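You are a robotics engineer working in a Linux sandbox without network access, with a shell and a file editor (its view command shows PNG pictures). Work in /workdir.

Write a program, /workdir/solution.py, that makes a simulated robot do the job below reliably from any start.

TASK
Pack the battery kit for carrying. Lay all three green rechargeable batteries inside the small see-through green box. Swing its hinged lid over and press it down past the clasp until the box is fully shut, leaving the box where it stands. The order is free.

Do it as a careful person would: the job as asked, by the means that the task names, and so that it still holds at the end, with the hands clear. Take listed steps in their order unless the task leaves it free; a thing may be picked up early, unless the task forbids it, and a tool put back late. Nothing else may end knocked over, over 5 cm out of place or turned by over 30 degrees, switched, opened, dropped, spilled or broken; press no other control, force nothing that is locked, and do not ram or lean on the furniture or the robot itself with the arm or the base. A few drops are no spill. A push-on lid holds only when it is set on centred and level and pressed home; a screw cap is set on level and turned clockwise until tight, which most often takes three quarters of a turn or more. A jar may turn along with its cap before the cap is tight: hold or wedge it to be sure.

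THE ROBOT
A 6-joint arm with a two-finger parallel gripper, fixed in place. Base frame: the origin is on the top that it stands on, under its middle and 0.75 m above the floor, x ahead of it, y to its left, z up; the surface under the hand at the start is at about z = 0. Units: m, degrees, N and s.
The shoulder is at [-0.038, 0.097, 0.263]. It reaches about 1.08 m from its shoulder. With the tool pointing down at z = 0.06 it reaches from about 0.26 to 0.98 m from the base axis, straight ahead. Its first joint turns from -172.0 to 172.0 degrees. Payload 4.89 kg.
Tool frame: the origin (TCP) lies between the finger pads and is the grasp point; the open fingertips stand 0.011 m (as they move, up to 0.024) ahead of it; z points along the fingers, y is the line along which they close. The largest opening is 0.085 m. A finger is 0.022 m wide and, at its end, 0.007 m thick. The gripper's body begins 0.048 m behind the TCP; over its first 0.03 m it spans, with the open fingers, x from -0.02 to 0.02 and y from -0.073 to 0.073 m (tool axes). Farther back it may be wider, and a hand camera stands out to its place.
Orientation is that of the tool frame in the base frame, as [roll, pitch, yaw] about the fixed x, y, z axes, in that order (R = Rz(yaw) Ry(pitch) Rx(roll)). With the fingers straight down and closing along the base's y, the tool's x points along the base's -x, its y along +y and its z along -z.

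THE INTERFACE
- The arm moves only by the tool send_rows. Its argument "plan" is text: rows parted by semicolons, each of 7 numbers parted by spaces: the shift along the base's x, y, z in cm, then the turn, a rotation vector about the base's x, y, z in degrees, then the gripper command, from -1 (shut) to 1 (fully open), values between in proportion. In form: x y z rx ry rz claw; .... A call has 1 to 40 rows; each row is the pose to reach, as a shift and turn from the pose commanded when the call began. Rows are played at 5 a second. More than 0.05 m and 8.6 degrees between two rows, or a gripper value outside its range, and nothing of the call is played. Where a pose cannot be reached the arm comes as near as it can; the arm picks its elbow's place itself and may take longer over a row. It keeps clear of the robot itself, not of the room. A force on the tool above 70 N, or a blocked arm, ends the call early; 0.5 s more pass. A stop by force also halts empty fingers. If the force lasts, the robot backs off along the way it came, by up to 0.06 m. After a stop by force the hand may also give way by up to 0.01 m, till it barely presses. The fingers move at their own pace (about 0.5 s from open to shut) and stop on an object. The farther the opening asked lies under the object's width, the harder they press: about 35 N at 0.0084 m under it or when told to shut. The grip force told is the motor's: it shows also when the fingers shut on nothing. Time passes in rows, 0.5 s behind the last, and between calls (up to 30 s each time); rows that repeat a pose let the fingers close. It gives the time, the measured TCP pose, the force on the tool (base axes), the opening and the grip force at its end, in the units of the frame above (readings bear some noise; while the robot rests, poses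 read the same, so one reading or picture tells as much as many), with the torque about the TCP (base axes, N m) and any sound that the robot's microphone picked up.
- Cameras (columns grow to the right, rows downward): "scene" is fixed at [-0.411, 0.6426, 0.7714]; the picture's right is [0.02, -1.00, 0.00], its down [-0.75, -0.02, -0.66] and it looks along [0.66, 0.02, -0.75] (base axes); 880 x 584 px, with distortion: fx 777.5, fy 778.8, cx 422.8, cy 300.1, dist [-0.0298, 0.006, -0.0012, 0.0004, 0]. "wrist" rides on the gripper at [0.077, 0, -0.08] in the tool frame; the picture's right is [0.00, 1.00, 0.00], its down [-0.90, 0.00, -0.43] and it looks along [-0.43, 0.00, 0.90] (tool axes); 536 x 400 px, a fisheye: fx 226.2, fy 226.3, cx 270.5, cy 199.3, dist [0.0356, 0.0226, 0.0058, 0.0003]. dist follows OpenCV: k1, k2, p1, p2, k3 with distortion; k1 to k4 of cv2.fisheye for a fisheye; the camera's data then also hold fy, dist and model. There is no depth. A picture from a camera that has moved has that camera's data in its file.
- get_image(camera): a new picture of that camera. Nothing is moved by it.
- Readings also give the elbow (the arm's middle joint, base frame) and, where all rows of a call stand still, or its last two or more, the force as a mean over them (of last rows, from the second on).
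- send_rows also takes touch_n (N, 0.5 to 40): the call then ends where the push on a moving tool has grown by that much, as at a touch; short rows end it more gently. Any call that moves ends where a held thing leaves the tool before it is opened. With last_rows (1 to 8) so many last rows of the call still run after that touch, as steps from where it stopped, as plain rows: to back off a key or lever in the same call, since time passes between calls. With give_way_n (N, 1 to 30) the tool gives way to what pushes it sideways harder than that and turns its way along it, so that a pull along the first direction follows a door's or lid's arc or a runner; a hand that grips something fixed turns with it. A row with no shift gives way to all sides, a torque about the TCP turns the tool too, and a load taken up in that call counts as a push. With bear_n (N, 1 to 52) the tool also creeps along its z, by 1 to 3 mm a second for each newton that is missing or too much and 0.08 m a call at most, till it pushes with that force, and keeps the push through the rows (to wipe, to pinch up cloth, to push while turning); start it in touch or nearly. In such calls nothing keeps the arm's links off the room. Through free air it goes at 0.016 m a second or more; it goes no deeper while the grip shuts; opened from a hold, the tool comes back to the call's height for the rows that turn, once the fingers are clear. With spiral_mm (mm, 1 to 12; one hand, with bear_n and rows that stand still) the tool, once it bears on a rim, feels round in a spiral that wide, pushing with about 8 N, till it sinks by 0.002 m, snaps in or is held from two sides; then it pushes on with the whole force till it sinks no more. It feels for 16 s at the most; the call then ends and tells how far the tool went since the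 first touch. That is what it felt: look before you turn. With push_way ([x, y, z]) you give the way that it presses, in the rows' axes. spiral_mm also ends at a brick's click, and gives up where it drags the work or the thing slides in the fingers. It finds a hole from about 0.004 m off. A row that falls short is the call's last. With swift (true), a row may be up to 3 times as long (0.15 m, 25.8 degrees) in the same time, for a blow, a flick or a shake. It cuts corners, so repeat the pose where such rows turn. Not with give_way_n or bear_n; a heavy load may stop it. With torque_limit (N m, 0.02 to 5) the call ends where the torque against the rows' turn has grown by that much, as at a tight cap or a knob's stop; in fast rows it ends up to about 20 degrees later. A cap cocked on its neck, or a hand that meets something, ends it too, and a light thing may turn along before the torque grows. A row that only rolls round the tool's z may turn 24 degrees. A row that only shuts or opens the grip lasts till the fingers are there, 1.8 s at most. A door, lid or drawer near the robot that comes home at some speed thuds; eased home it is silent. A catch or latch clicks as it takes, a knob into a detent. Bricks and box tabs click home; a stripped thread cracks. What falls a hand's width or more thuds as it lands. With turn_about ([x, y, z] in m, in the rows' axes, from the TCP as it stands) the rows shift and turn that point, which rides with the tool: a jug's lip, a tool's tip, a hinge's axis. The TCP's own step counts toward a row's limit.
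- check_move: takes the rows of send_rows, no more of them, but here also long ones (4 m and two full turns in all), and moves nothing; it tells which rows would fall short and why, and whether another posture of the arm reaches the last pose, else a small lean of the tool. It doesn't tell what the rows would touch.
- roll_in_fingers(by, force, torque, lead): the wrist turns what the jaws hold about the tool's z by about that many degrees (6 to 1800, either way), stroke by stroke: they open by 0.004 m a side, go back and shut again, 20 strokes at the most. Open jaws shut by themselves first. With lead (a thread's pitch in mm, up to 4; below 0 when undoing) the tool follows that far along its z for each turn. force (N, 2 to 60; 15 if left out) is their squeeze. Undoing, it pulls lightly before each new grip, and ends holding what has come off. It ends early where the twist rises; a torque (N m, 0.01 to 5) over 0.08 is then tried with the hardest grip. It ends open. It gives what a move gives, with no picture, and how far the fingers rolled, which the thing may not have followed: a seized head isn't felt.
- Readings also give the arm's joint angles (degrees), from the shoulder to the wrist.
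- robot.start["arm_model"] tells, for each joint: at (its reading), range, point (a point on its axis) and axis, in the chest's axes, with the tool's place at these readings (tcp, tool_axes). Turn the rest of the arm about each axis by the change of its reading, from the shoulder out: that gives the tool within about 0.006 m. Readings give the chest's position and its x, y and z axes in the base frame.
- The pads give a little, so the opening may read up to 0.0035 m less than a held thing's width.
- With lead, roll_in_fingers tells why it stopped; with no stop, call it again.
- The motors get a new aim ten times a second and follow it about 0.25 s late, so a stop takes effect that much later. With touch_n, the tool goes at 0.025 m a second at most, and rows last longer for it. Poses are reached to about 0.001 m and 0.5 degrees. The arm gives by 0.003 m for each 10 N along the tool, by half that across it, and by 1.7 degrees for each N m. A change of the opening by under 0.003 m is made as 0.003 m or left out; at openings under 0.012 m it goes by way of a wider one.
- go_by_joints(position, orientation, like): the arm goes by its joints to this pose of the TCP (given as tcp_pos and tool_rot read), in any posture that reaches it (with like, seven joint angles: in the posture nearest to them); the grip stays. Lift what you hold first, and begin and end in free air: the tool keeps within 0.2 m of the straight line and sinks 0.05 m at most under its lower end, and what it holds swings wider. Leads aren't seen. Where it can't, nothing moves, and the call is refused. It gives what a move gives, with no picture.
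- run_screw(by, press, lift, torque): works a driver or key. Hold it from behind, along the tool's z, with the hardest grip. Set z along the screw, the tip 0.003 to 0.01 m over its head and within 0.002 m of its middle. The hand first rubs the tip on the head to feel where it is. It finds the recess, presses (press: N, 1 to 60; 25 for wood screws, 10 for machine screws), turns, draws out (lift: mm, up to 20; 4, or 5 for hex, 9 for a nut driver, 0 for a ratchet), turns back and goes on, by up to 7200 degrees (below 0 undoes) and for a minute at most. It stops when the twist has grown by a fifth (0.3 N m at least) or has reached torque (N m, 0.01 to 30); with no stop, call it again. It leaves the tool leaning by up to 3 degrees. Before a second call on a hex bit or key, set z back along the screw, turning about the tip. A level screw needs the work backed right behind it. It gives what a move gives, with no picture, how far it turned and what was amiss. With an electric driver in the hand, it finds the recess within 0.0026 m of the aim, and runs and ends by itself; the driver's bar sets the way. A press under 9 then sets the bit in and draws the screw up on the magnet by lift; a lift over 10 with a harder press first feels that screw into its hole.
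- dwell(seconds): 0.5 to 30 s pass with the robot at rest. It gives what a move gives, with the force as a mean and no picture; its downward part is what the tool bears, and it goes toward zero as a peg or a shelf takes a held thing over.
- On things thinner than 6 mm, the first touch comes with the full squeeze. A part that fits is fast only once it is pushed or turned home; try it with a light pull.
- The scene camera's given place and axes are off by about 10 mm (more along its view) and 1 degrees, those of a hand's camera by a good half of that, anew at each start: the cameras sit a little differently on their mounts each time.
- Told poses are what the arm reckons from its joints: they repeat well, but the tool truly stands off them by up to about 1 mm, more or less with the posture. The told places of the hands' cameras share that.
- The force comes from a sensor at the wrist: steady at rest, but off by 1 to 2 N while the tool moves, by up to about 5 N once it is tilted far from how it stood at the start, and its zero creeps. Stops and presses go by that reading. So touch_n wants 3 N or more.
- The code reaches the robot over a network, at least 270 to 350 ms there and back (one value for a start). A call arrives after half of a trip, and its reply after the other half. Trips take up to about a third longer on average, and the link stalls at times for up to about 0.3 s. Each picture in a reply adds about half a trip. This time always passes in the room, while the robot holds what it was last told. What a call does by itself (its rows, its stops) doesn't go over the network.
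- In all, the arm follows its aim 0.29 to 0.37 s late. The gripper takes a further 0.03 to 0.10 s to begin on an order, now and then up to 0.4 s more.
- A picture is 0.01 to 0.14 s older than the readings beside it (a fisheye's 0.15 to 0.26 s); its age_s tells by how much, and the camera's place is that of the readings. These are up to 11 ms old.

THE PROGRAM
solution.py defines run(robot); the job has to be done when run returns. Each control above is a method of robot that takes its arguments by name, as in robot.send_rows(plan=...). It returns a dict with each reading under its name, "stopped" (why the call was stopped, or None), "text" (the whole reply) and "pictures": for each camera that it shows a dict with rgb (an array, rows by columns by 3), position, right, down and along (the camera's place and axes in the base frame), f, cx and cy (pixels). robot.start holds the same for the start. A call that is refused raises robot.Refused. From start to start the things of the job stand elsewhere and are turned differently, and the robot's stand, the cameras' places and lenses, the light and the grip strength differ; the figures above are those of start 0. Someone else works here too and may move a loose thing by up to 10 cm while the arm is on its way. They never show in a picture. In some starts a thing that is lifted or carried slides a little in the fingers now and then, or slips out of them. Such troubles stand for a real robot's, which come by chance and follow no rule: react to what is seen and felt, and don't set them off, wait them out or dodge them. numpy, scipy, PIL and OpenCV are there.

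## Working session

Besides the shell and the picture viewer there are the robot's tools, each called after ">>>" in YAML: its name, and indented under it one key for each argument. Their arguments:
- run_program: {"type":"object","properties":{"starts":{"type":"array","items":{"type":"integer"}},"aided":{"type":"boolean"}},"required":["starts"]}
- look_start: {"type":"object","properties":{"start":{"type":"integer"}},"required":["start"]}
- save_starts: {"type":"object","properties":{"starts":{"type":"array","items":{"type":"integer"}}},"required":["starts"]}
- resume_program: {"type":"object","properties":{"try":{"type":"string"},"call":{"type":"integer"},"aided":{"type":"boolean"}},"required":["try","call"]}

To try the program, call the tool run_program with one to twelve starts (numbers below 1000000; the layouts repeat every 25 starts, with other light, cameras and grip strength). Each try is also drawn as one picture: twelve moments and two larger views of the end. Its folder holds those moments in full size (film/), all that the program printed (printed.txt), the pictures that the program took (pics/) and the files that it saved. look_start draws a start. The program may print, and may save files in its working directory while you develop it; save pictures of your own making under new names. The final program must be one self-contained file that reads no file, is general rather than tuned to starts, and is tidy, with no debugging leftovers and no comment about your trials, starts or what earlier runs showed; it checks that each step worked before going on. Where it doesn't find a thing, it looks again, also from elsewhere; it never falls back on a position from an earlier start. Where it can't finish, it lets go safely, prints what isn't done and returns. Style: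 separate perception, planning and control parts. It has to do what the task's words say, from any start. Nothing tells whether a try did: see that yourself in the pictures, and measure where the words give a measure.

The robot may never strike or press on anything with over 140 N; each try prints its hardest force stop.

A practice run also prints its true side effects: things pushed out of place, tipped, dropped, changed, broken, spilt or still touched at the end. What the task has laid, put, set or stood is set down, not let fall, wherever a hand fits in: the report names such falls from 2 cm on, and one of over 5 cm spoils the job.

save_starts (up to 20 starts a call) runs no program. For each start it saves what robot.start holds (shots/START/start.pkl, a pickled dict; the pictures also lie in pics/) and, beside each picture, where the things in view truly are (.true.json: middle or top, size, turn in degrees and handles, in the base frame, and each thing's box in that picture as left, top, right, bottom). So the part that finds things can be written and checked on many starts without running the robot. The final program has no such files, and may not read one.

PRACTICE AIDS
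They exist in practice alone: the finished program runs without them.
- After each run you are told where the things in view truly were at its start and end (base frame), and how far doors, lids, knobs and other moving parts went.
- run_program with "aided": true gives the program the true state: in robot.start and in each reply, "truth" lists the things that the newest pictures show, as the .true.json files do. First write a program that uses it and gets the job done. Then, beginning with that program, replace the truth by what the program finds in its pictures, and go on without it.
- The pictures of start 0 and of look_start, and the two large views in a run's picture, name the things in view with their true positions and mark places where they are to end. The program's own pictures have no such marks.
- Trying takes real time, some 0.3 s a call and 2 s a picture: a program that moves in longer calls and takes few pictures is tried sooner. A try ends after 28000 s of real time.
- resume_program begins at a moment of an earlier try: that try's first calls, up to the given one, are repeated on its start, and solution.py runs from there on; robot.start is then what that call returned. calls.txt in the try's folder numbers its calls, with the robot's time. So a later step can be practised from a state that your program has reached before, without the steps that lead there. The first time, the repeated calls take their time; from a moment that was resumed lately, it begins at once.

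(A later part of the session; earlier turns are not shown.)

>>> run_program:
  starts: [40150,136629,259380,347764,412291,503867,618443,709294,825670,917547,954123,998849]

```text
start 40150: the program ran to its end; ended at 194 s after 116 calls; force stops 0; side effects: none; picture: runs/022_start40150/film.png
truly, at the start (base frame, m): rechargeable battery middle [0.28, 0.678, 0.007], turned -91.0 degrees; green box top [0.114, 0.75, 0.002], turned 90.0 degrees; rechargeable battery middle [0.226, 0.591, 0.007], turned 77.0 degrees; rechargeable battery middle [-0.019, 0.899, 0.007], turned 23.0 degrees; green box lid middle [0.056, 0.75, 0.055], turned to 115.0 degrees (shut 0.0, open 115.0); green box middle [0.115, 0.75, 0.011], turned 90.0 degrees
truly, at the end (base frame, m): rechargeable battery middle [0.114, 0.773, 0.009], turned 4.0 degrees; green box top [0.115, 0.751, 0.002], turned 90.0 degrees; rechargeable battery middle [0.115, 0.793, 0.009], turned -179.0 degrees; rechargeable battery middle [0.115, 0.733, 0.009], turned 0.0 degrees; green box lid middle [0.118, 0.751, 0.028], turned to -0.0 degrees (shut 0.0, open 115.0); green box middle [0.115, 0.751, 0.011], turned 90.0 degrees; test button middle [0.264, 1.02, 0.021], slid to -0.0 (shut 0.0, open 0.003); battery tester middle [0.304, 1.02, 0.016], turned -90.0 degrees; tester needle middle [0.326, 1.029, 0.02], turned to 0.0 degrees (shut 0.0, open 85.0)
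truly, parts that move: green box lid turns from 0 (shut) to 115 (open) degrees: 115 at the start, -0 to 115 on the way, -0 at the end; test button slides from 0 (shut) to 3 (open) mm: -0 at the start, -0 to -0 on the way, -0 at the end; tester needle turns from 0 (shut) to 85 (open) degrees: 0 at the start, 0 to 0 on the way, 0 at the end; tester spring slides from 0 (shut) to 3 (open) mm: -0 at the start, -0 to -0 on the way, -0 at the end
Done: the three batteries lie in the box, and its lid is shut.

start 136629: the program ran to its end; ended at 285 s after 164 calls; force stops 0; side effects: none; picture: runs/022_start136629/film.png
truly, at the start (base frame, m): rechargeable battery middle [0.808, 0.095, 0.007], turned -106.0 degrees; green box top [0.721, 0.15, 0.002], turned -180.0 degrees; rechargeable battery middle [0.847, 0.16, 0.007], turned -155.0 degrees; rechargeable battery middle [0.69, 0.06, 0.007], turned -22.0 degrees; green box lid middle [0.721, 0.092, 0.055], turned to 115.0 degrees (shut 0.0, open 115.0); test button middle [0.451, 0.3, 0.021], slid to -0.0 (shut 0.0, open 0.003); battery tester middle [0.451, 0.34, 0.016], turned 0.0 degrees; green box middle [0.721, 0.15, 0.011], turned -180.0 degrees; screwdriver middle [0.308, 0.242, 0.008], turned 20.0 degrees
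truly, at the end (base frame, m): rechargeable battery middle [0.711, 0.149, 0.009], turned 90.0 degrees; green box top [0.722, 0.15, 0.002], turned 180.0 degrees; rechargeable battery middle [0.68, 0.15, 0.009], turned 90.0 degrees; rechargeable battery middle [0.743, 0.15, 0.009], turned -90.0 degrees; green box lid middle [0.722, 0.153, 0.028], turned to -0.0 degrees (shut 0.0, open 115.0); green box middle [0.722, 0.151, 0.011], turned 180.0 degrees; test button middle [0.451, 0.3, 0.021], slid to -0.0 (shut 0.0, open 0.003); battery tester middle [0.451, 0.34, 0.016], turned 0.0 degrees; artificial plant middle [1.066, 0.283, 0.031], turned -39.0 degrees
truly, parts that move: green box lid turns from 0 (shut) to 115 (open) degrees: 115 at the start, -0 to 115 on the way, -0 at the end; test button slides from 0 (shut) to 3 (open) mm: -0 at the start, -0 to -0 on the way, -0 at the end; tester spring slides from 0 (shut) to 3 (open) mm: -0 at the start, -0 to -0 on the way, -0 at the end; tester needle turns from 0 (shut) to 85 (open) degrees: 0 at the start, 0 to 0 on the way, 0 at the end
Done: the three batteries lie in the box, and its lid is shut.

start 259380: the program ran to its end; ended at 197 s after 117 calls; force stops 0; side effects: none; picture: runs/022_start259380/film.png
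truly, at the start (base frame, m): rechargeable battery middle [0.376, -0.51, 0.007], turned -124.0 degrees; green box top [0.504, -0.345, 0.002], turned 135.0 degrees; rechargeable battery middle [0.549, -0.102, 0.007], turned -109.0 degrees; rechargeable battery middle [0.378, -0.398, 0.007], turned -172.0 degrees; green box lid middle [0.463, -0.386, 0.055], turned to 115.0 degrees (shut 0.0, open 115.0); test button middle [0.419, -0.048, 0.021], slid to -0.0 (shut 0.0, open 0.003); green box middle [0.504, -0.345, 0.011], turned 135.0 degrees; battery tester middle [0.447, -0.02, 0.016], turned -45.0 degrees
truly, at the end (base frame, m): rechargeable battery middle [0.473, -0.316, 0.009], turned -135.0 degrees; green box top [0.503, -0.345, 0.002], turned 135.0 degrees; rechargeable battery middle [0.492, -0.334, 0.009], turned 47.0 degrees; rechargeable battery middle [0.516, -0.358, 0.009], turned 45.0 degrees; green box lid middle [0.505, -0.342, 0.028], turned to -0.0 degrees (shut 0.0, open 115.0); green box middle [0.503, -0.344, 0.011], turned 135.0 degrees; test button middle [0.419, -0.048, 0.021], slid to -0.0 (shut 0.0, open 0.003); battery tester middle [0.447, -0.02, 0.016], turned -45.0 degrees
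truly, parts that move: green box lid turns from 0 (shut) to 115 (open) degrees: 115 at the start, -0 to 115 on the way, -0 at the end; test button slides from 0 (shut) to 3 (open) mm: -0 at the start, -0 to -0 on the way, -0 at the end; tester spring slides from 0 (shut) to 3 (open) mm: -0 at the start, -0 to -0 on the way, -0 at the end; tester needle turns from 0 (shut) to 85 (open) degrees: 0 at the start, 0 to 0 on the way, 0 at the end; charger switch slides from 0 (shut) to 14 (open) mm: 0 at the start, 0 to 0 on the way, 0 at the end; front charger spring slides from 0 (shut) to 3 (open) mm: -0 at the start, -0 to -0 on the way, -0 at the end; back charger spring slides from 0 (shut) to 3 (open) mm: -0 at the start, -0 to -0 on the way, -0 at the end
Done: the three batteries lie in the box, and its lid is shut.

start 347764: the program ran to its end; ended at 204 s after 118 calls; force stops 0; side effects: none; picture: runs/022_start347764/film.png
truly, at the start (base frame, m): rechargeable battery middle [0.846, -0.185, 0.007], turned -63.0 degrees; green box top [0.584, -0.264, 0.002], turned 135.0 degrees; rechargeable battery middle [0.741, -0.172, 0.007], turned 11.0 degrees; rechargeable battery middle [0.562, -0.009, 0.007], turned 99.0 degrees; green box lid middle [0.543, -0.305, 0.055], turned to 115.0 degrees (shut 0.0, open 115.0); green box middle [0.585, -0.264, 0.011], turned 135.0 degrees; test button middle [0.499, 0.033, 0.021], slid to -0.0 (shut 0.0, open 0.003); tester spring middle [0.5, 0.069, 0.025], slid to -0.0 (shut 0.0, open 0.003); battery tester middle [0.527, 0.061, 0.016], turned -45.0 degrees; screwdriver middle [0.357, 0.093, 0.008], turned -25.0 degrees; charger switch middle [0.393, 0.173, 0.03], slid to 0.0 (shut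 0.0, open 0.014); battery charger middle [0.431, 0.177, 0.02], turned -45.0 degrees
truly, at the end (base frame, m): rechargeable battery middle [0.556, -0.236, 0.009], turned -133.0 degrees; green box top [0.583, -0.263, 0.002], turned 135.0 degrees; rechargeable battery middle [0.596, -0.278, 0.009], turned -135.0 degrees; rechargeable battery middle [0.569, -0.25, 0.009], turned -136.0 degrees; green box lid middle [0.585, -0.26, 0.028], turned to -0.0 degrees (shut 0.0, open 115.0); green box middle [0.583, -0.262, 0.011], turned 135.0 degrees; test button middle [0.499, 0.033, 0.021], slid to -0.0 (shut 0.0, open 0.003); battery tester middle [0.527, 0.061, 0.016], turned -45.0 degrees; tester spring middle [0.5, 0.069, 0.025], slid to -0.0 (shut 0.0, open 0.003)
truly, parts that move: green box lid turns from 0 (shut) to 115 (open) degrees: 115 at the start, -0 to 115 on the way, -0 at the end; test button slides from 0 (shut) to 3 (open) mm: -0 at the start, -0 to -0 on the way, -0 at the end; tester spring slides from 0 (shut) to 3 (open) mm: -0 at the start, -0 to -0 on the way, -0 at the end; charger switch slides from 0 (shut) to 14 (open) mm: 0 at the start, 0 to 0 on the way, 0 at the end; tester needle turns from 0 (shut) to 85 (open) degrees: 0 at the start, 0 to 0 on the way, 0 at the end; front charger spring slides from 0 (shut) to 3 (open) mm: -0 at the start, -0 to -0 on the way, -0 at the end; back charger spring slides from 0 (shut) to 3 (open) mm: -0 at the start, -0 to -0 on the way, -0 at the end
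Done: the three batteries lie in the box, and its lid is shut.

start 412291: the program ran to its end; ended at 194 s after 117 calls; force stops 0; side effects: none; picture: runs/022_start412291/film.png
truly, at the start (base frame, m): rechargeable battery middle [0.492, -0.601, 0.007], turned -43.0 degrees; green box top [0.407, -0.441, 0.002], turned 135.0 degrees; rechargeable battery middle [0.455, -0.204, 0.007], turned 13.0 degrees; rechargeable battery middle [0.375, -0.212, 0.007], turned 156.0 degrees; green box lid middle [0.367, -0.482, 0.055], turned to 115.0 degrees (shut 0.0, open 115.0); green box middle [0.408, -0.441, 0.011], turned 135.0 degrees
truly, at the end (base frame, m): rechargeable battery middle [0.378, -0.412, 0.009], turned -136.0 degrees; green box top [0.408, -0.441, 0.002], turned 135.0 degrees; rechargeable battery middle [0.422, -0.456, 0.009], turned -135.0 degrees; rechargeable battery middle [0.4, -0.433, 0.009], turned 45.0 degrees; green box lid middle [0.41, -0.439, 0.028], turned to -0.0 degrees (shut 0.0, open 115.0); green box middle [0.408, -0.441, 0.011], turned 135.0 degrees; test button middle [0.323, -0.143, 0.021], slid to -0.0 (shut 0.0, open 0.003); battery tester middle [0.351, -0.115, 0.016], turned -45.0 degrees
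truly, parts that move: green box lid turns from 0 (shut) to 115 (open) degrees: 115 at the start, -0 to 115 on the way, -0 at the end; test button slides from 0 (shut) to 3 (open) mm: -0 at the start, -0 to -0 on the way, -0 at the end; tester spring slides from 0 (shut) to 3 (open) mm: -0 at the start, -0 to -0 on the way, -0 at the end; tester needle turns from 0 (shut) to 85 (open) degrees: 0 at the start, 0 to 0 on the way, 0 at the end; charger switch slides from 0 (shut) to 14 (open) mm: 0 at the start, 0 to 0 on the way, 0 at the end; front charger spring slides from 0 (shut) to 3 (open) mm: -0 at the start, -0 to -0 on the way, -0 at the end; back charger spring slides from 0 (shut) to 3 (open) mm: -0 at the start, -0 to -0 on the way, -0 at the end
Done: the three batteries lie in the box, and its lid is shut.

start 503867: the program ran to its end; ended at 198 s after 118 calls; force stops 0; side effects: none; picture: runs/022_start503867/film.png
truly, at the start (base frame, m): rechargeable battery middle [0.076, -0.787, 0.007], turned -25.0 degrees; green box top [0.207, -0.6, 0.002], turned 90.0 degrees; rechargeable battery middle [0.484, -0.584, 0.007], turned -15.0 degrees; rechargeable battery middle [0.115, -0.339, 0.007], turned 115.0 degrees; green box lid middle [0.149, -0.6, 0.055], turned to 115.0 degrees (shut 0.0, open 115.0); test button middle [0.357, -0.33, 0.021], slid to -0.0 (shut 0.0, open 0.003); battery tester middle [0.397, -0.33, 0.016], turned -90.0 degrees; battery charger middle [0.43, -0.18, 0.02], turned -90.0 degrees; charger switch middle [0.4, -0.156, 0.03], slid to 0.0 (shut 0.0, open 0.014); front charger spring middle [0.426, -0.155, 0.033], slid to -0.0 (shut 0.0, open 0.003); screwdriver middle [0.299, -0.187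, 0.008], turned -70.0 degrees; back charger spring middle [0.462, -0.155, 0.033], slid to -0.0 (shut 0.0, open 0.003); green box middle [0.207, -0.6, 0.011], turned 90.0 degrees; battery charger cord middle [0.602, -0.158, 0.016]
truly, at the end (base frame, m): rechargeable battery middle [0.206, -0.588, 0.009], turned -179.0 degrees; green box top [0.207, -0.601, 0.002], turned 90.0 degrees; rechargeable battery middle [0.205, -0.559, 0.009], turned 180.0 degrees; rechargeable battery middle [0.206, -0.62, 0.009], turned 0.0 degrees; green box lid middle [0.21, -0.601, 0.028], turned to -0.0 degrees (shut 0.0, open 115.0); green box middle [0.207, -0.601, 0.011], turned 90.0 degrees; test button middle [0.357, -0.33, 0.021], slid to -0.0 (shut 0.0, open 0.003); battery tester middle [0.397, -0.33, 0.016], turned -90.0 degrees
truly, parts that move: green box lid turns from 0 (shut) to 115 (open) degrees: 115 at the start, -0 to 115 on the way, -0 at the end; test button slides from 0 (shut) to 3 (open) mm: -0 at the start, -0 to -0 on the way, -0 at the end; charger switch slides from 0 (shut) to 14 (open) mm: 0 at the start, 0 to 0 on the way, 0 at the end; front charger spring slides from 0 (shut) to 3 (open) mm: -0 at the start, -0 to -0 on the way, -0 at the end; back charger spring slides from 0 (shut) to 3 (open) mm: -0 at the start, -0 to -0 on the way, -0 at the end; tester spring slides from 0 (shut) to 3 (open) mm: -0 at the start, -0 to -0 on the way, -0 at the end; tester needle turns from 0 (shut) to 85 (open) degrees: 0 at the start, 0 to 0 on the way, 0 at the end
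Done: the three batteries lie in the box, and its lid is shut.

start 618443: the program ran to its end; ended at 198 s after 117 calls; force stops 0; side effects: none; picture: runs/022_start618443/film.png
truly, at the start (base frame, m): rechargeable battery middle [0.642, -0.281, 0.007], turned -58.0 degrees; green box top [0.574, -0.362, 0.002], turned 135.0 degrees; rechargeable battery middle [0.675, 0.004, 0.007], turned -103.0 degrees; rechargeable battery middle [0.339, -0.206, 0.007], turned -26.0 degrees; green box lid middle [0.533, -0.403, 0.055], turned to 115.0 degrees (shut 0.0, open 115.0); green box middle [0.575, -0.361, 0.011], turned 135.0 degrees
truly, at the end (base frame, m): rechargeable battery middle [0.589, -0.378, 0.009], turned -135.0 degrees; green box top [0.574, -0.362, 0.002], turned 135.0 degrees; rechargeable battery middle [0.547, -0.337, 0.009], turned 44.0 degrees; rechargeable battery middle [0.566, -0.357, 0.009], turned -135.0 degrees; green box lid middle [0.576, -0.36, 0.028], turned to -0.0 degrees (shut 0.0, open 115.0); green box middle [0.574, -0.362, 0.011], turned 135.0 degrees; test button middle [0.489, -0.065, 0.021], slid to -0.0 (shut 0.0, open 0.003); battery tester middle [0.518, -0.037, 0.016], turned -45.0 degrees; tester spring middle [0.49, -0.028, 0.025], slid to -0.0 (shut 0.0, open 0.003)
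truly, parts that move: green box lid turns from 0 (shut) to 115 (open) degrees: 115 at the start, -0 to 115 on the way, -0 at the end; test button slides from 0 (shut) to 3 (open) mm: -0 at the start, -0 to -0 on the way, -0 at the end; tester spring slides from 0 (shut) to 3 (open) mm: -0 at the start, -0 to -0 on the way, -0 at the end; tester needle turns from 0 (shut) to 85 (open) degrees: 0 at the start, 0 to 0 on the way, 0 at the end; back charger spring slides from 0 (shut) to 3 (open) mm: -0 at the start, -0 to -0 on the way, -0 at the end; charger switch slides from 0 (shut) to 14 (open) mm: 0 at the start, 0 to 0 on the way, 0 at the end; front charger spring slides from 0 (shut) to 3 (open) mm: -0 at the start, -0 to -0 on the way, -0 at the end
Done: the three batteries lie in the box, and its lid is shut.

start 709294: the program ran to its end; ended at 199 s after 116 calls; force stops 0; side effects: none; picture: runs/022_start709294/film.png
truly, at the start (base frame, m): rechargeable battery middle [0.723, -0.499, 0.007], turned -58.0 degrees; green box top [0.446, -0.403, 0.002], turned 135.0 degrees; rechargeable battery middle [0.583, -0.081, 0.007], turned 100.0 degrees; rechargeable battery middle [0.491, -0.254, 0.007], turned 31.0 degrees; green box lid middle [0.405, -0.444, 0.055], turned to 115.0 degrees (shut 0.0, open 115.0); battery tester middle [0.389, -0.078, 0.016], turned -45.0 degrees; test button middle [0.361, -0.106, 0.021], slid to -0.0 (shut 0.0, open 0.003); tester spring middle [0.361, -0.07, 0.025], slid to -0.0 (shut 0.0, open 0.003); green box middle [0.446, -0.403, 0.011], turned 135.0 degrees
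truly, at the end (base frame, m): rechargeable battery middle [0.417, -0.374, 0.009], turned -135.0 degrees; green box top [0.446, -0.404, 0.002], turned 135.0 degrees; rechargeable battery middle [0.439, -0.396, 0.009], turned 45.0 degrees; rechargeable battery middle [0.46, -0.418, 0.009], turned -136.0 degrees; green box lid middle [0.448, -0.402, 0.028], turned to -0.0 degrees (shut 0.0, open 115.0); green box middle [0.446, -0.404, 0.011], turned 135.0 degrees; test button middle [0.361, -0.106, 0.021], slid to -0.0 (shut 0.0, open 0.003); battery tester middle [0.389, -0.078, 0.016], turned -45.0 degrees
truly, parts that move: green box lid turns from 0 (shut) to 115 (open) degrees: 115 at the start, -0 to 115 on the way, -0 at the end; test button slides from 0 (shut) to 3 (open) mm: -0 at the start, -0 to -0 on the way, -0 at the end; tester spring slides from 0 (shut) to 3 (open) mm: -0 at the start, -0 to -0 on the way, -0 at the end; tester needle turns from 0 (shut) to 85 (open) degrees: 0 at the start, 0 to 0 on the way, 0 at the end; light button slides from 0 (shut) to 3 (open) mm: -0 at the start, -0 to -0 on the way, -0 at the end; charger switch slides from 0 (shut) to 14 (open) mm: 0 at the start, 0 to 0 on the way, 0 at the end; front charger spring slides from 0 (shut) to 3 (open) mm: -0 at the start, -0 to -0 on the way, -0 at the end; back charger spring slides from 0 (shut) to 3 (open) mm: -0 at the start, -0 to -0 on the way, -0 at the end
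Done: the three batteries lie in the box, and its lid is shut.

start 825670: the program ran to its end; ended at 187 s after 117 calls; force stops 0; side effects: none; picture: runs/022_start825670/film.png
truly, at the start (base frame, m): rechargeable battery middle [0.78, -0.502, 0.007], turned -24.0 degrees; green box top [0.584, -0.372, 0.002], turned 135.0 degrees; rechargeable battery middle [0.696, 0.026, 0.007], turned -135.0 degrees; rechargeable battery middle [0.284, -0.264, 0.007], turned 73.0 degrees; green box lid middle [0.543, -0.413, 0.055], turned to 115.0 degrees (shut 0.0, open 115.0); green box middle [0.585, -0.371, 0.011], turned 135.0 degrees; test button middle [0.499, -0.075, 0.021], slid to -0.0 (shut 0.0, open 0.003); battery tester middle [0.528, -0.046, 0.016], turned -45.0 degrees
truly, at the end (base frame, m): rechargeable battery middle [0.577, -0.364, 0.009], turned -135.0 degrees; green box top [0.585, -0.372, 0.002], turned 135.0 degrees; rechargeable battery middle [0.556, -0.344, 0.009], turned 46.0 degrees; rechargeable battery middle [0.599, -0.386, 0.009], turned 45.0 degrees; green box lid middle [0.587, -0.37, 0.028], turned to -0.0 degrees (shut 0.0, open 115.0); green box middle [0.585, -0.372, 0.011], turned 135.0 degrees; test button middle [0.499, -0.075, 0.021], slid to -0.0 (shut 0.0, open 0.003); battery tester middle [0.528, -0.046, 0.016], turned -45.0 degrees
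truly, parts that move: green box lid turns from 0 (shut) to 115 (open) degrees: 115 at the start, -0 to 115 on the way, -0 at the end; test button slides from 0 (shut) to 3 (open) mm: -0 at the start, -0 to -0 on the way, -0 at the end; tester spring slides from 0 (shut) to 3 (open) mm: -0 at the start, -0 to -0 on the way, -0 at the end; charger switch slides from 0 (shut) to 14 (open) mm: 0 at the start, 0 to 0 on the way, 0 at the end; tester needle turns from 0 (shut) to 85 (open) degrees: 0 at the start, 0 to 0 on the way, 0 at the end; back charger spring slides from 0 (shut) to 3 (open) mm: -0 at the start, -0 to -0 on the way, -0 at the end; front charger spring slides from 0 (shut) to 3 (open) mm: -0 at the start, -0 to -0 on the way, -0 at the end; light button slides from 0 (shut) to 3 (open) mm: -0 at the start, -0 to -0 on the way, -0 at the end
Done: the three batteries lie in the box, and its lid is shut.

start 917547: the program ran to its end; ended at 192 s after 116 calls; force stops 0; side effects: none; picture: runs/022_start917547/film.png
truly, at the start (base frame, m): rechargeable battery middle [0.622, -0.695, 0.007], turned 170.0 degrees; green box top [0.445, -0.404, 0.002], turned 135.0 degrees; rechargeable battery middle [0.59, -0.129, 0.007], turned -149.0 degrees; rechargeable battery middle [0.4, -0.271, 0.007], turned -59.0 degrees; green box lid middle [0.404, -0.444, 0.055], turned to 115.0 degrees (shut 0.0, open 115.0); test button middle [0.36, -0.107, 0.021], slid to -0.0 (shut 0.0, open 0.003); battery tester middle [0.388, -0.078, 0.016], turned -45.0 degrees; green box middle [0.445, -0.403, 0.011], turned 135.0 degrees; screwdriver middle [0.218, -0.046, 0.008], turned -25.0 degrees; charger switch middle [0.393, 0.173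, 0.03], slid to 0.0 (shut 0.0, open 0.014); battery charger middle [0.431, 0.177, 0.02], turned -45.0 degrees; front charger spring middle [0.41, 0.192, 0.033], slid to -0.0 (shut 0.0, open 0.003)
truly, at the end (base frame, m): rechargeable battery middle [0.414, -0.377, 0.009], turned 46.0 degrees; green box top [0.445, -0.404, 0.002], turned 135.0 degrees; rechargeable battery middle [0.437, -0.396, 0.009], turned 45.0 degrees; rechargeable battery middle [0.46, -0.419, 0.009], turned -135.0 degrees; green box lid middle [0.447, -0.401, 0.028], turned to -0.0 degrees (shut 0.0, open 115.0); green box middle [0.445, -0.403, 0.011], turned 135.0 degrees; test button middle [0.36, -0.107, 0.021], slid to -0.0 (shut 0.0, open 0.003); battery tester middle [0.388, -0.078, 0.016], turned -45.0 degrees
truly, parts that move: green box lid turns from 0 (shut) to 115 (open) degrees: 115 at the start, -0 to 115 on the way, -0 at the end; test button slides from 0 (shut) to 3 (open) mm: -0 at the start, -0 to -0 on the way, -0 at the end; charger switch slides from 0 (shut) to 14 (open) mm: 0 at the start, 0 to 0 on the way, 0 at the end; front charger spring slides from 0 (shut) to 3 (open) mm: -0 at the start, -0 to -0 on the way, -0 at the end; tester spring slides from 0 (shut) to 3 (open) mm: -0 at the start, -0 to -0 on the way, -0 at the end; tester needle turns from 0 (shut) to 85 (open) degrees: 0 at the start, 0 to 0 on the way, 0 at the end; back charger spring slides from 0 (shut) to 3 (open) mm: -0 at the start, -0 to -0 on the way, -0 at the end
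Done: the three batteries lie in the box, and its lid is shut.

start 954123: the program ran to its end; ended at 206 s after 118 calls; force stops 0; side effects: none; picture: runs/022_start954123/film.png
truly, at the start (base frame, m): rechargeable battery middle [0.049, 0.366, 0.007], turned -71.0 degrees; green box top [0.15, 0.609, 0.002], turned 90.0 degrees; rechargeable battery middle [0.534, 0.549, 0.007], turned 19.0 degrees; rechargeable battery middle [0.029, 0.886, 0.007], turned 81.0 degrees; green box lid middle [0.092, 0.609, 0.055], turned to 115.0 degrees (shut 0.0, open 115.0); tub lid middle [0.559, 0.305, 0.105], turned -90.0 degrees; storage tub middle [0.559, 0.305, 0.052], turned -90.0 degrees; plush puppy middle [0.44, 0.181, 0.018]; artificial plant middle [0.283, 0.184, 0.031], turned -129.0 degrees; light button middle [0.454, 0.068, 0.014], slid to -0.0 (shut 0.0, open 0.003); striped plush pig middle [0.384, 0.049, 0.026]; plush flower middle [0.292, 0.051, 0.018]; remote control middle [0.441, 0.029, 0.012], turned -136.0 degrees; drive stick middle [0.412, -0.004, 0.037], turned to -0.0 degrees (shut 0.0, open 25.0); clear pencil case lid middle [0.644, 0.085, 0.026], turned to -0.0 degrees (shut 0.0, open 115.0)
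truly, at the end (base frame, m): rechargeable battery middle [0.15, 0.652, 0.009], turned 0.0 degrees; green box top [0.151, 0.61, 0.002], turned 90.0 degrees; rechargeable battery middle [0.149, 0.62, 0.009], turned 180.0 degrees; rechargeable battery middle [0.149, 0.591, 0.009], turned 180.0 degrees; green box lid middle [0.154, 0.61, 0.028], turned to -0.0 degrees (shut 0.0, open 115.0); green box middle [0.151, 0.61, 0.011], turned 90.0 degrees; test button middle [0.3, 0.879, 0.021], slid to -0.0 (shut 0.0, open 0.003); battery tester middle [0.34, 0.879, 0.016], turned -90.0 degrees
truly, parts that move: green box lid turns from 0 (shut) to 115 (open) degrees: 115 at the start, -0 to 115 on the way, -0 at the end; light button slides from 0 (shut) to 3 (open) mm: -0 at the start, -0 to -0 on the way, -0 at the end; drive stick turns from 0 (shut) to 25 (open) degrees: -0 at the start, -0 to -0 on the way, -0 at the end; clear pencil case lid turns from 0 (shut) to 115 (open) degrees: -0 at the start, -0 to -0 on the way, -0 at the end; test button slides from 0 (shut) to 3 (open) mm: -0 at the start, -0 to -0 on the way, -0 at the end; tester spring slides from 0 (shut) to 3 (open) mm: -0 at the start, -0 to -0 on the way, -0 at the end; tester needle turns from 0 (shut) to 85 (open) degrees: 0 at the start, 0 to 0 on the way, 0 at the end; charger switch slides from 0 (shut) to 14 (open) mm: 0 at the start, 0 to 0 on the way, 0 at the end
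Done: the three batteries lie in the box, and its lid is shut.

start 998849: the program ran to its end; ended at 195 s after 115 calls; force stops 0; side effects: none; picture: runs/022_start998849/film.png
truly, at the start (base frame, m): rechargeable battery middle [0.745, -0.373, 0.007], turned -83.0 degrees; green box top [0.564, -0.285, 0.002], turned 135.0 degrees; rechargeable battery middle [0.675, -0.191, 0.007], turned -33.0 degrees; rechargeable battery middle [0.284, -0.27, 0.007], turned -72.0 degrees; green box lid middle [0.523, -0.326, 0.055], turned to 115.0 degrees (shut 0.0, open 115.0); test button middle [0.479, 0.012, 0.021], slid to -0.0 (shut 0.0, open 0.003); battery tester middle [0.507, 0.04, 0.016], turned -45.0 degrees; battery charger middle [0.431, 0.177, 0.02], turned -45.0 degrees; front charger spring middle [0.411, 0.192, 0.033], slid to -0.0 (shut 0.0, open 0.003); charger switch middle [0.393, 0.173, 0.03], slid to 0.0 (shut 0.0, open 0.014); back charger spring middle [0.436, 0.217, 0.033], slid to -0.0 (shut 0.0, open 0.003); screwdriver middle [0.337, 0.073, 0.008], turned -25.0 degrees; green box middle [0.564, -0.285, 0.011], turned 135.0 degrees; battery charger cord middle [0.537, 0.314, 0.016]; battery charger plug middle [0.6, 0.373, 0.11], turned -45.0 degrees
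truly, at the end (base frame, m): rechargeable battery middle [0.536, -0.258, 0.009], turned -135.0 degrees; green box top [0.564, -0.285, 0.002], turned 135.0 degrees; rechargeable battery middle [0.578, -0.301, 0.009], turned -136.0 degrees; rechargeable battery middle [0.556, -0.279, 0.009], turned -136.0 degrees; green box lid middle [0.566, -0.283, 0.028], turned to -0.0 degrees (shut 0.0, open 115.0); green box middle [0.564, -0.285, 0.011], turned 135.0 degrees; test button middle [0.479, 0.012, 0.021], slid to -0.0 (shut 0.0, open 0.003); battery tester middle [0.507, 0.04, 0.016], turned -45.0 degrees
truly, parts that move: green box lid turns from 0 (shut) to 115 (open) degrees: 115 at the start, -0 to 115 on the way, -0 at the end; test button slides from 0 (shut) to 3 (open) mm: -0 at the start, -0 to -0 on the way, -0 at the end; front charger spring slides from 0 (shut) to 3 (open) mm: -0 at the start, -0 to -0 on the way, -0 at the end; charger switch slides from 0 (shut) to 14 (open) mm: 0 at the start, 0 to 0 on the way, 0 at the end; back charger spring slides from 0 (shut) to 3 (open) mm: -0 at the start, -0 to -0 on the way, -0 at the end; tester spring slides from 0 (shut) to 3 (open) mm: -0 at the start, -0 to -0 on the way, -0 at the end; light button slides from 0 (shut) to 3 (open) mm: -0 at the start, -0 to -0 on the way, -0 at the end; tester needle turns from 0 (shut) to 85 (open) degrees: 0 at the start, 0 to 0 on the way, 0 at the end
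Done: the three batteries lie in the box, and its lid is shut.
```

View /workdir/runs/022_start347764/film.png

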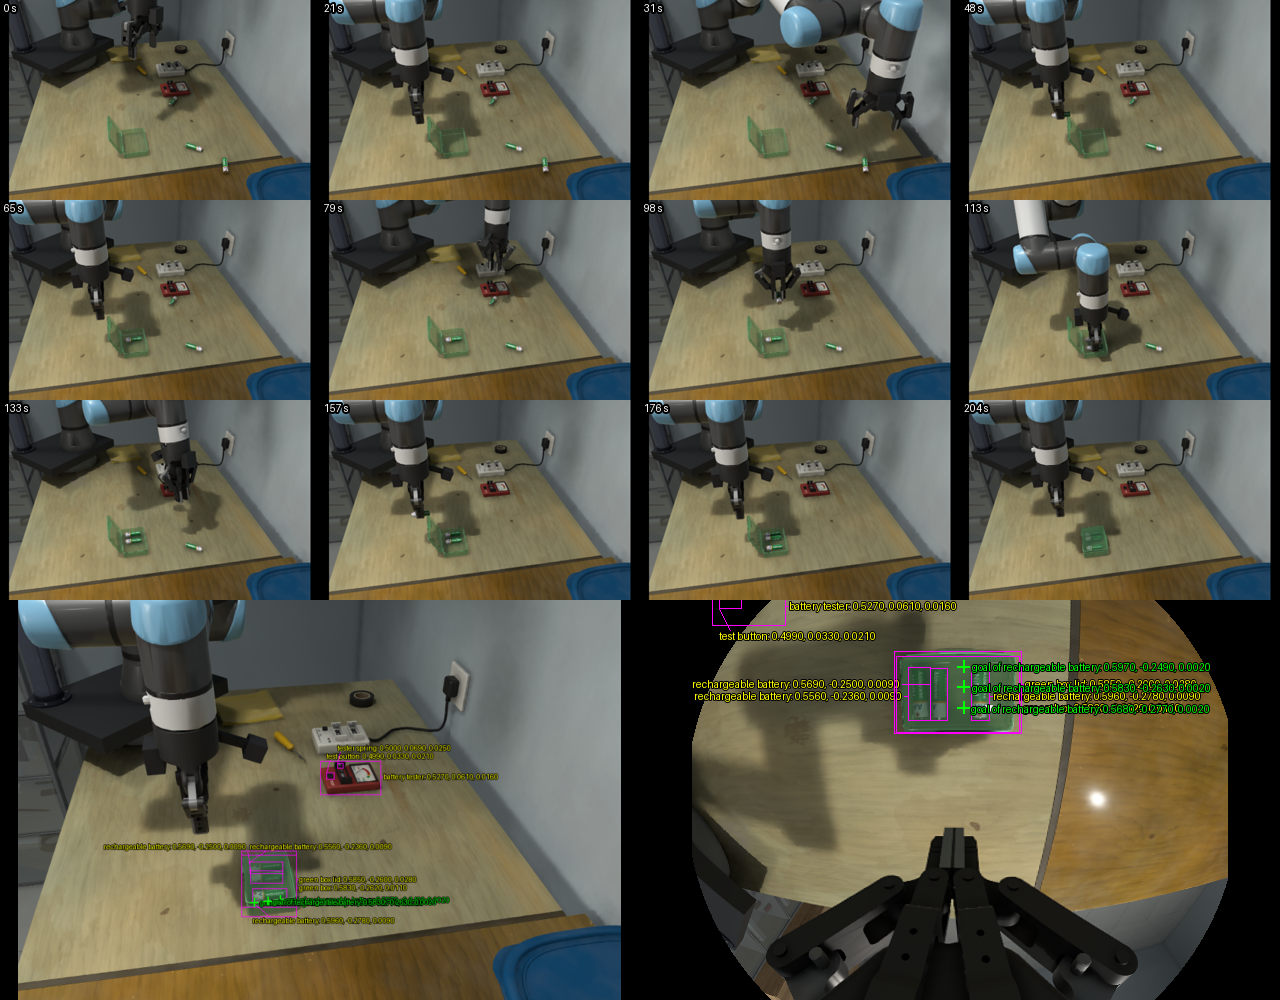

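```bash
cd /workdir && cmp solution.py runs/022_start998849/solution.py && echo "final = last run" && cat runs/02[02]_*/printed.txt | sort | uniq -c
```

```text
final = last run
     24 Done: the three batteries lie in the box, and its lid is shut.
```

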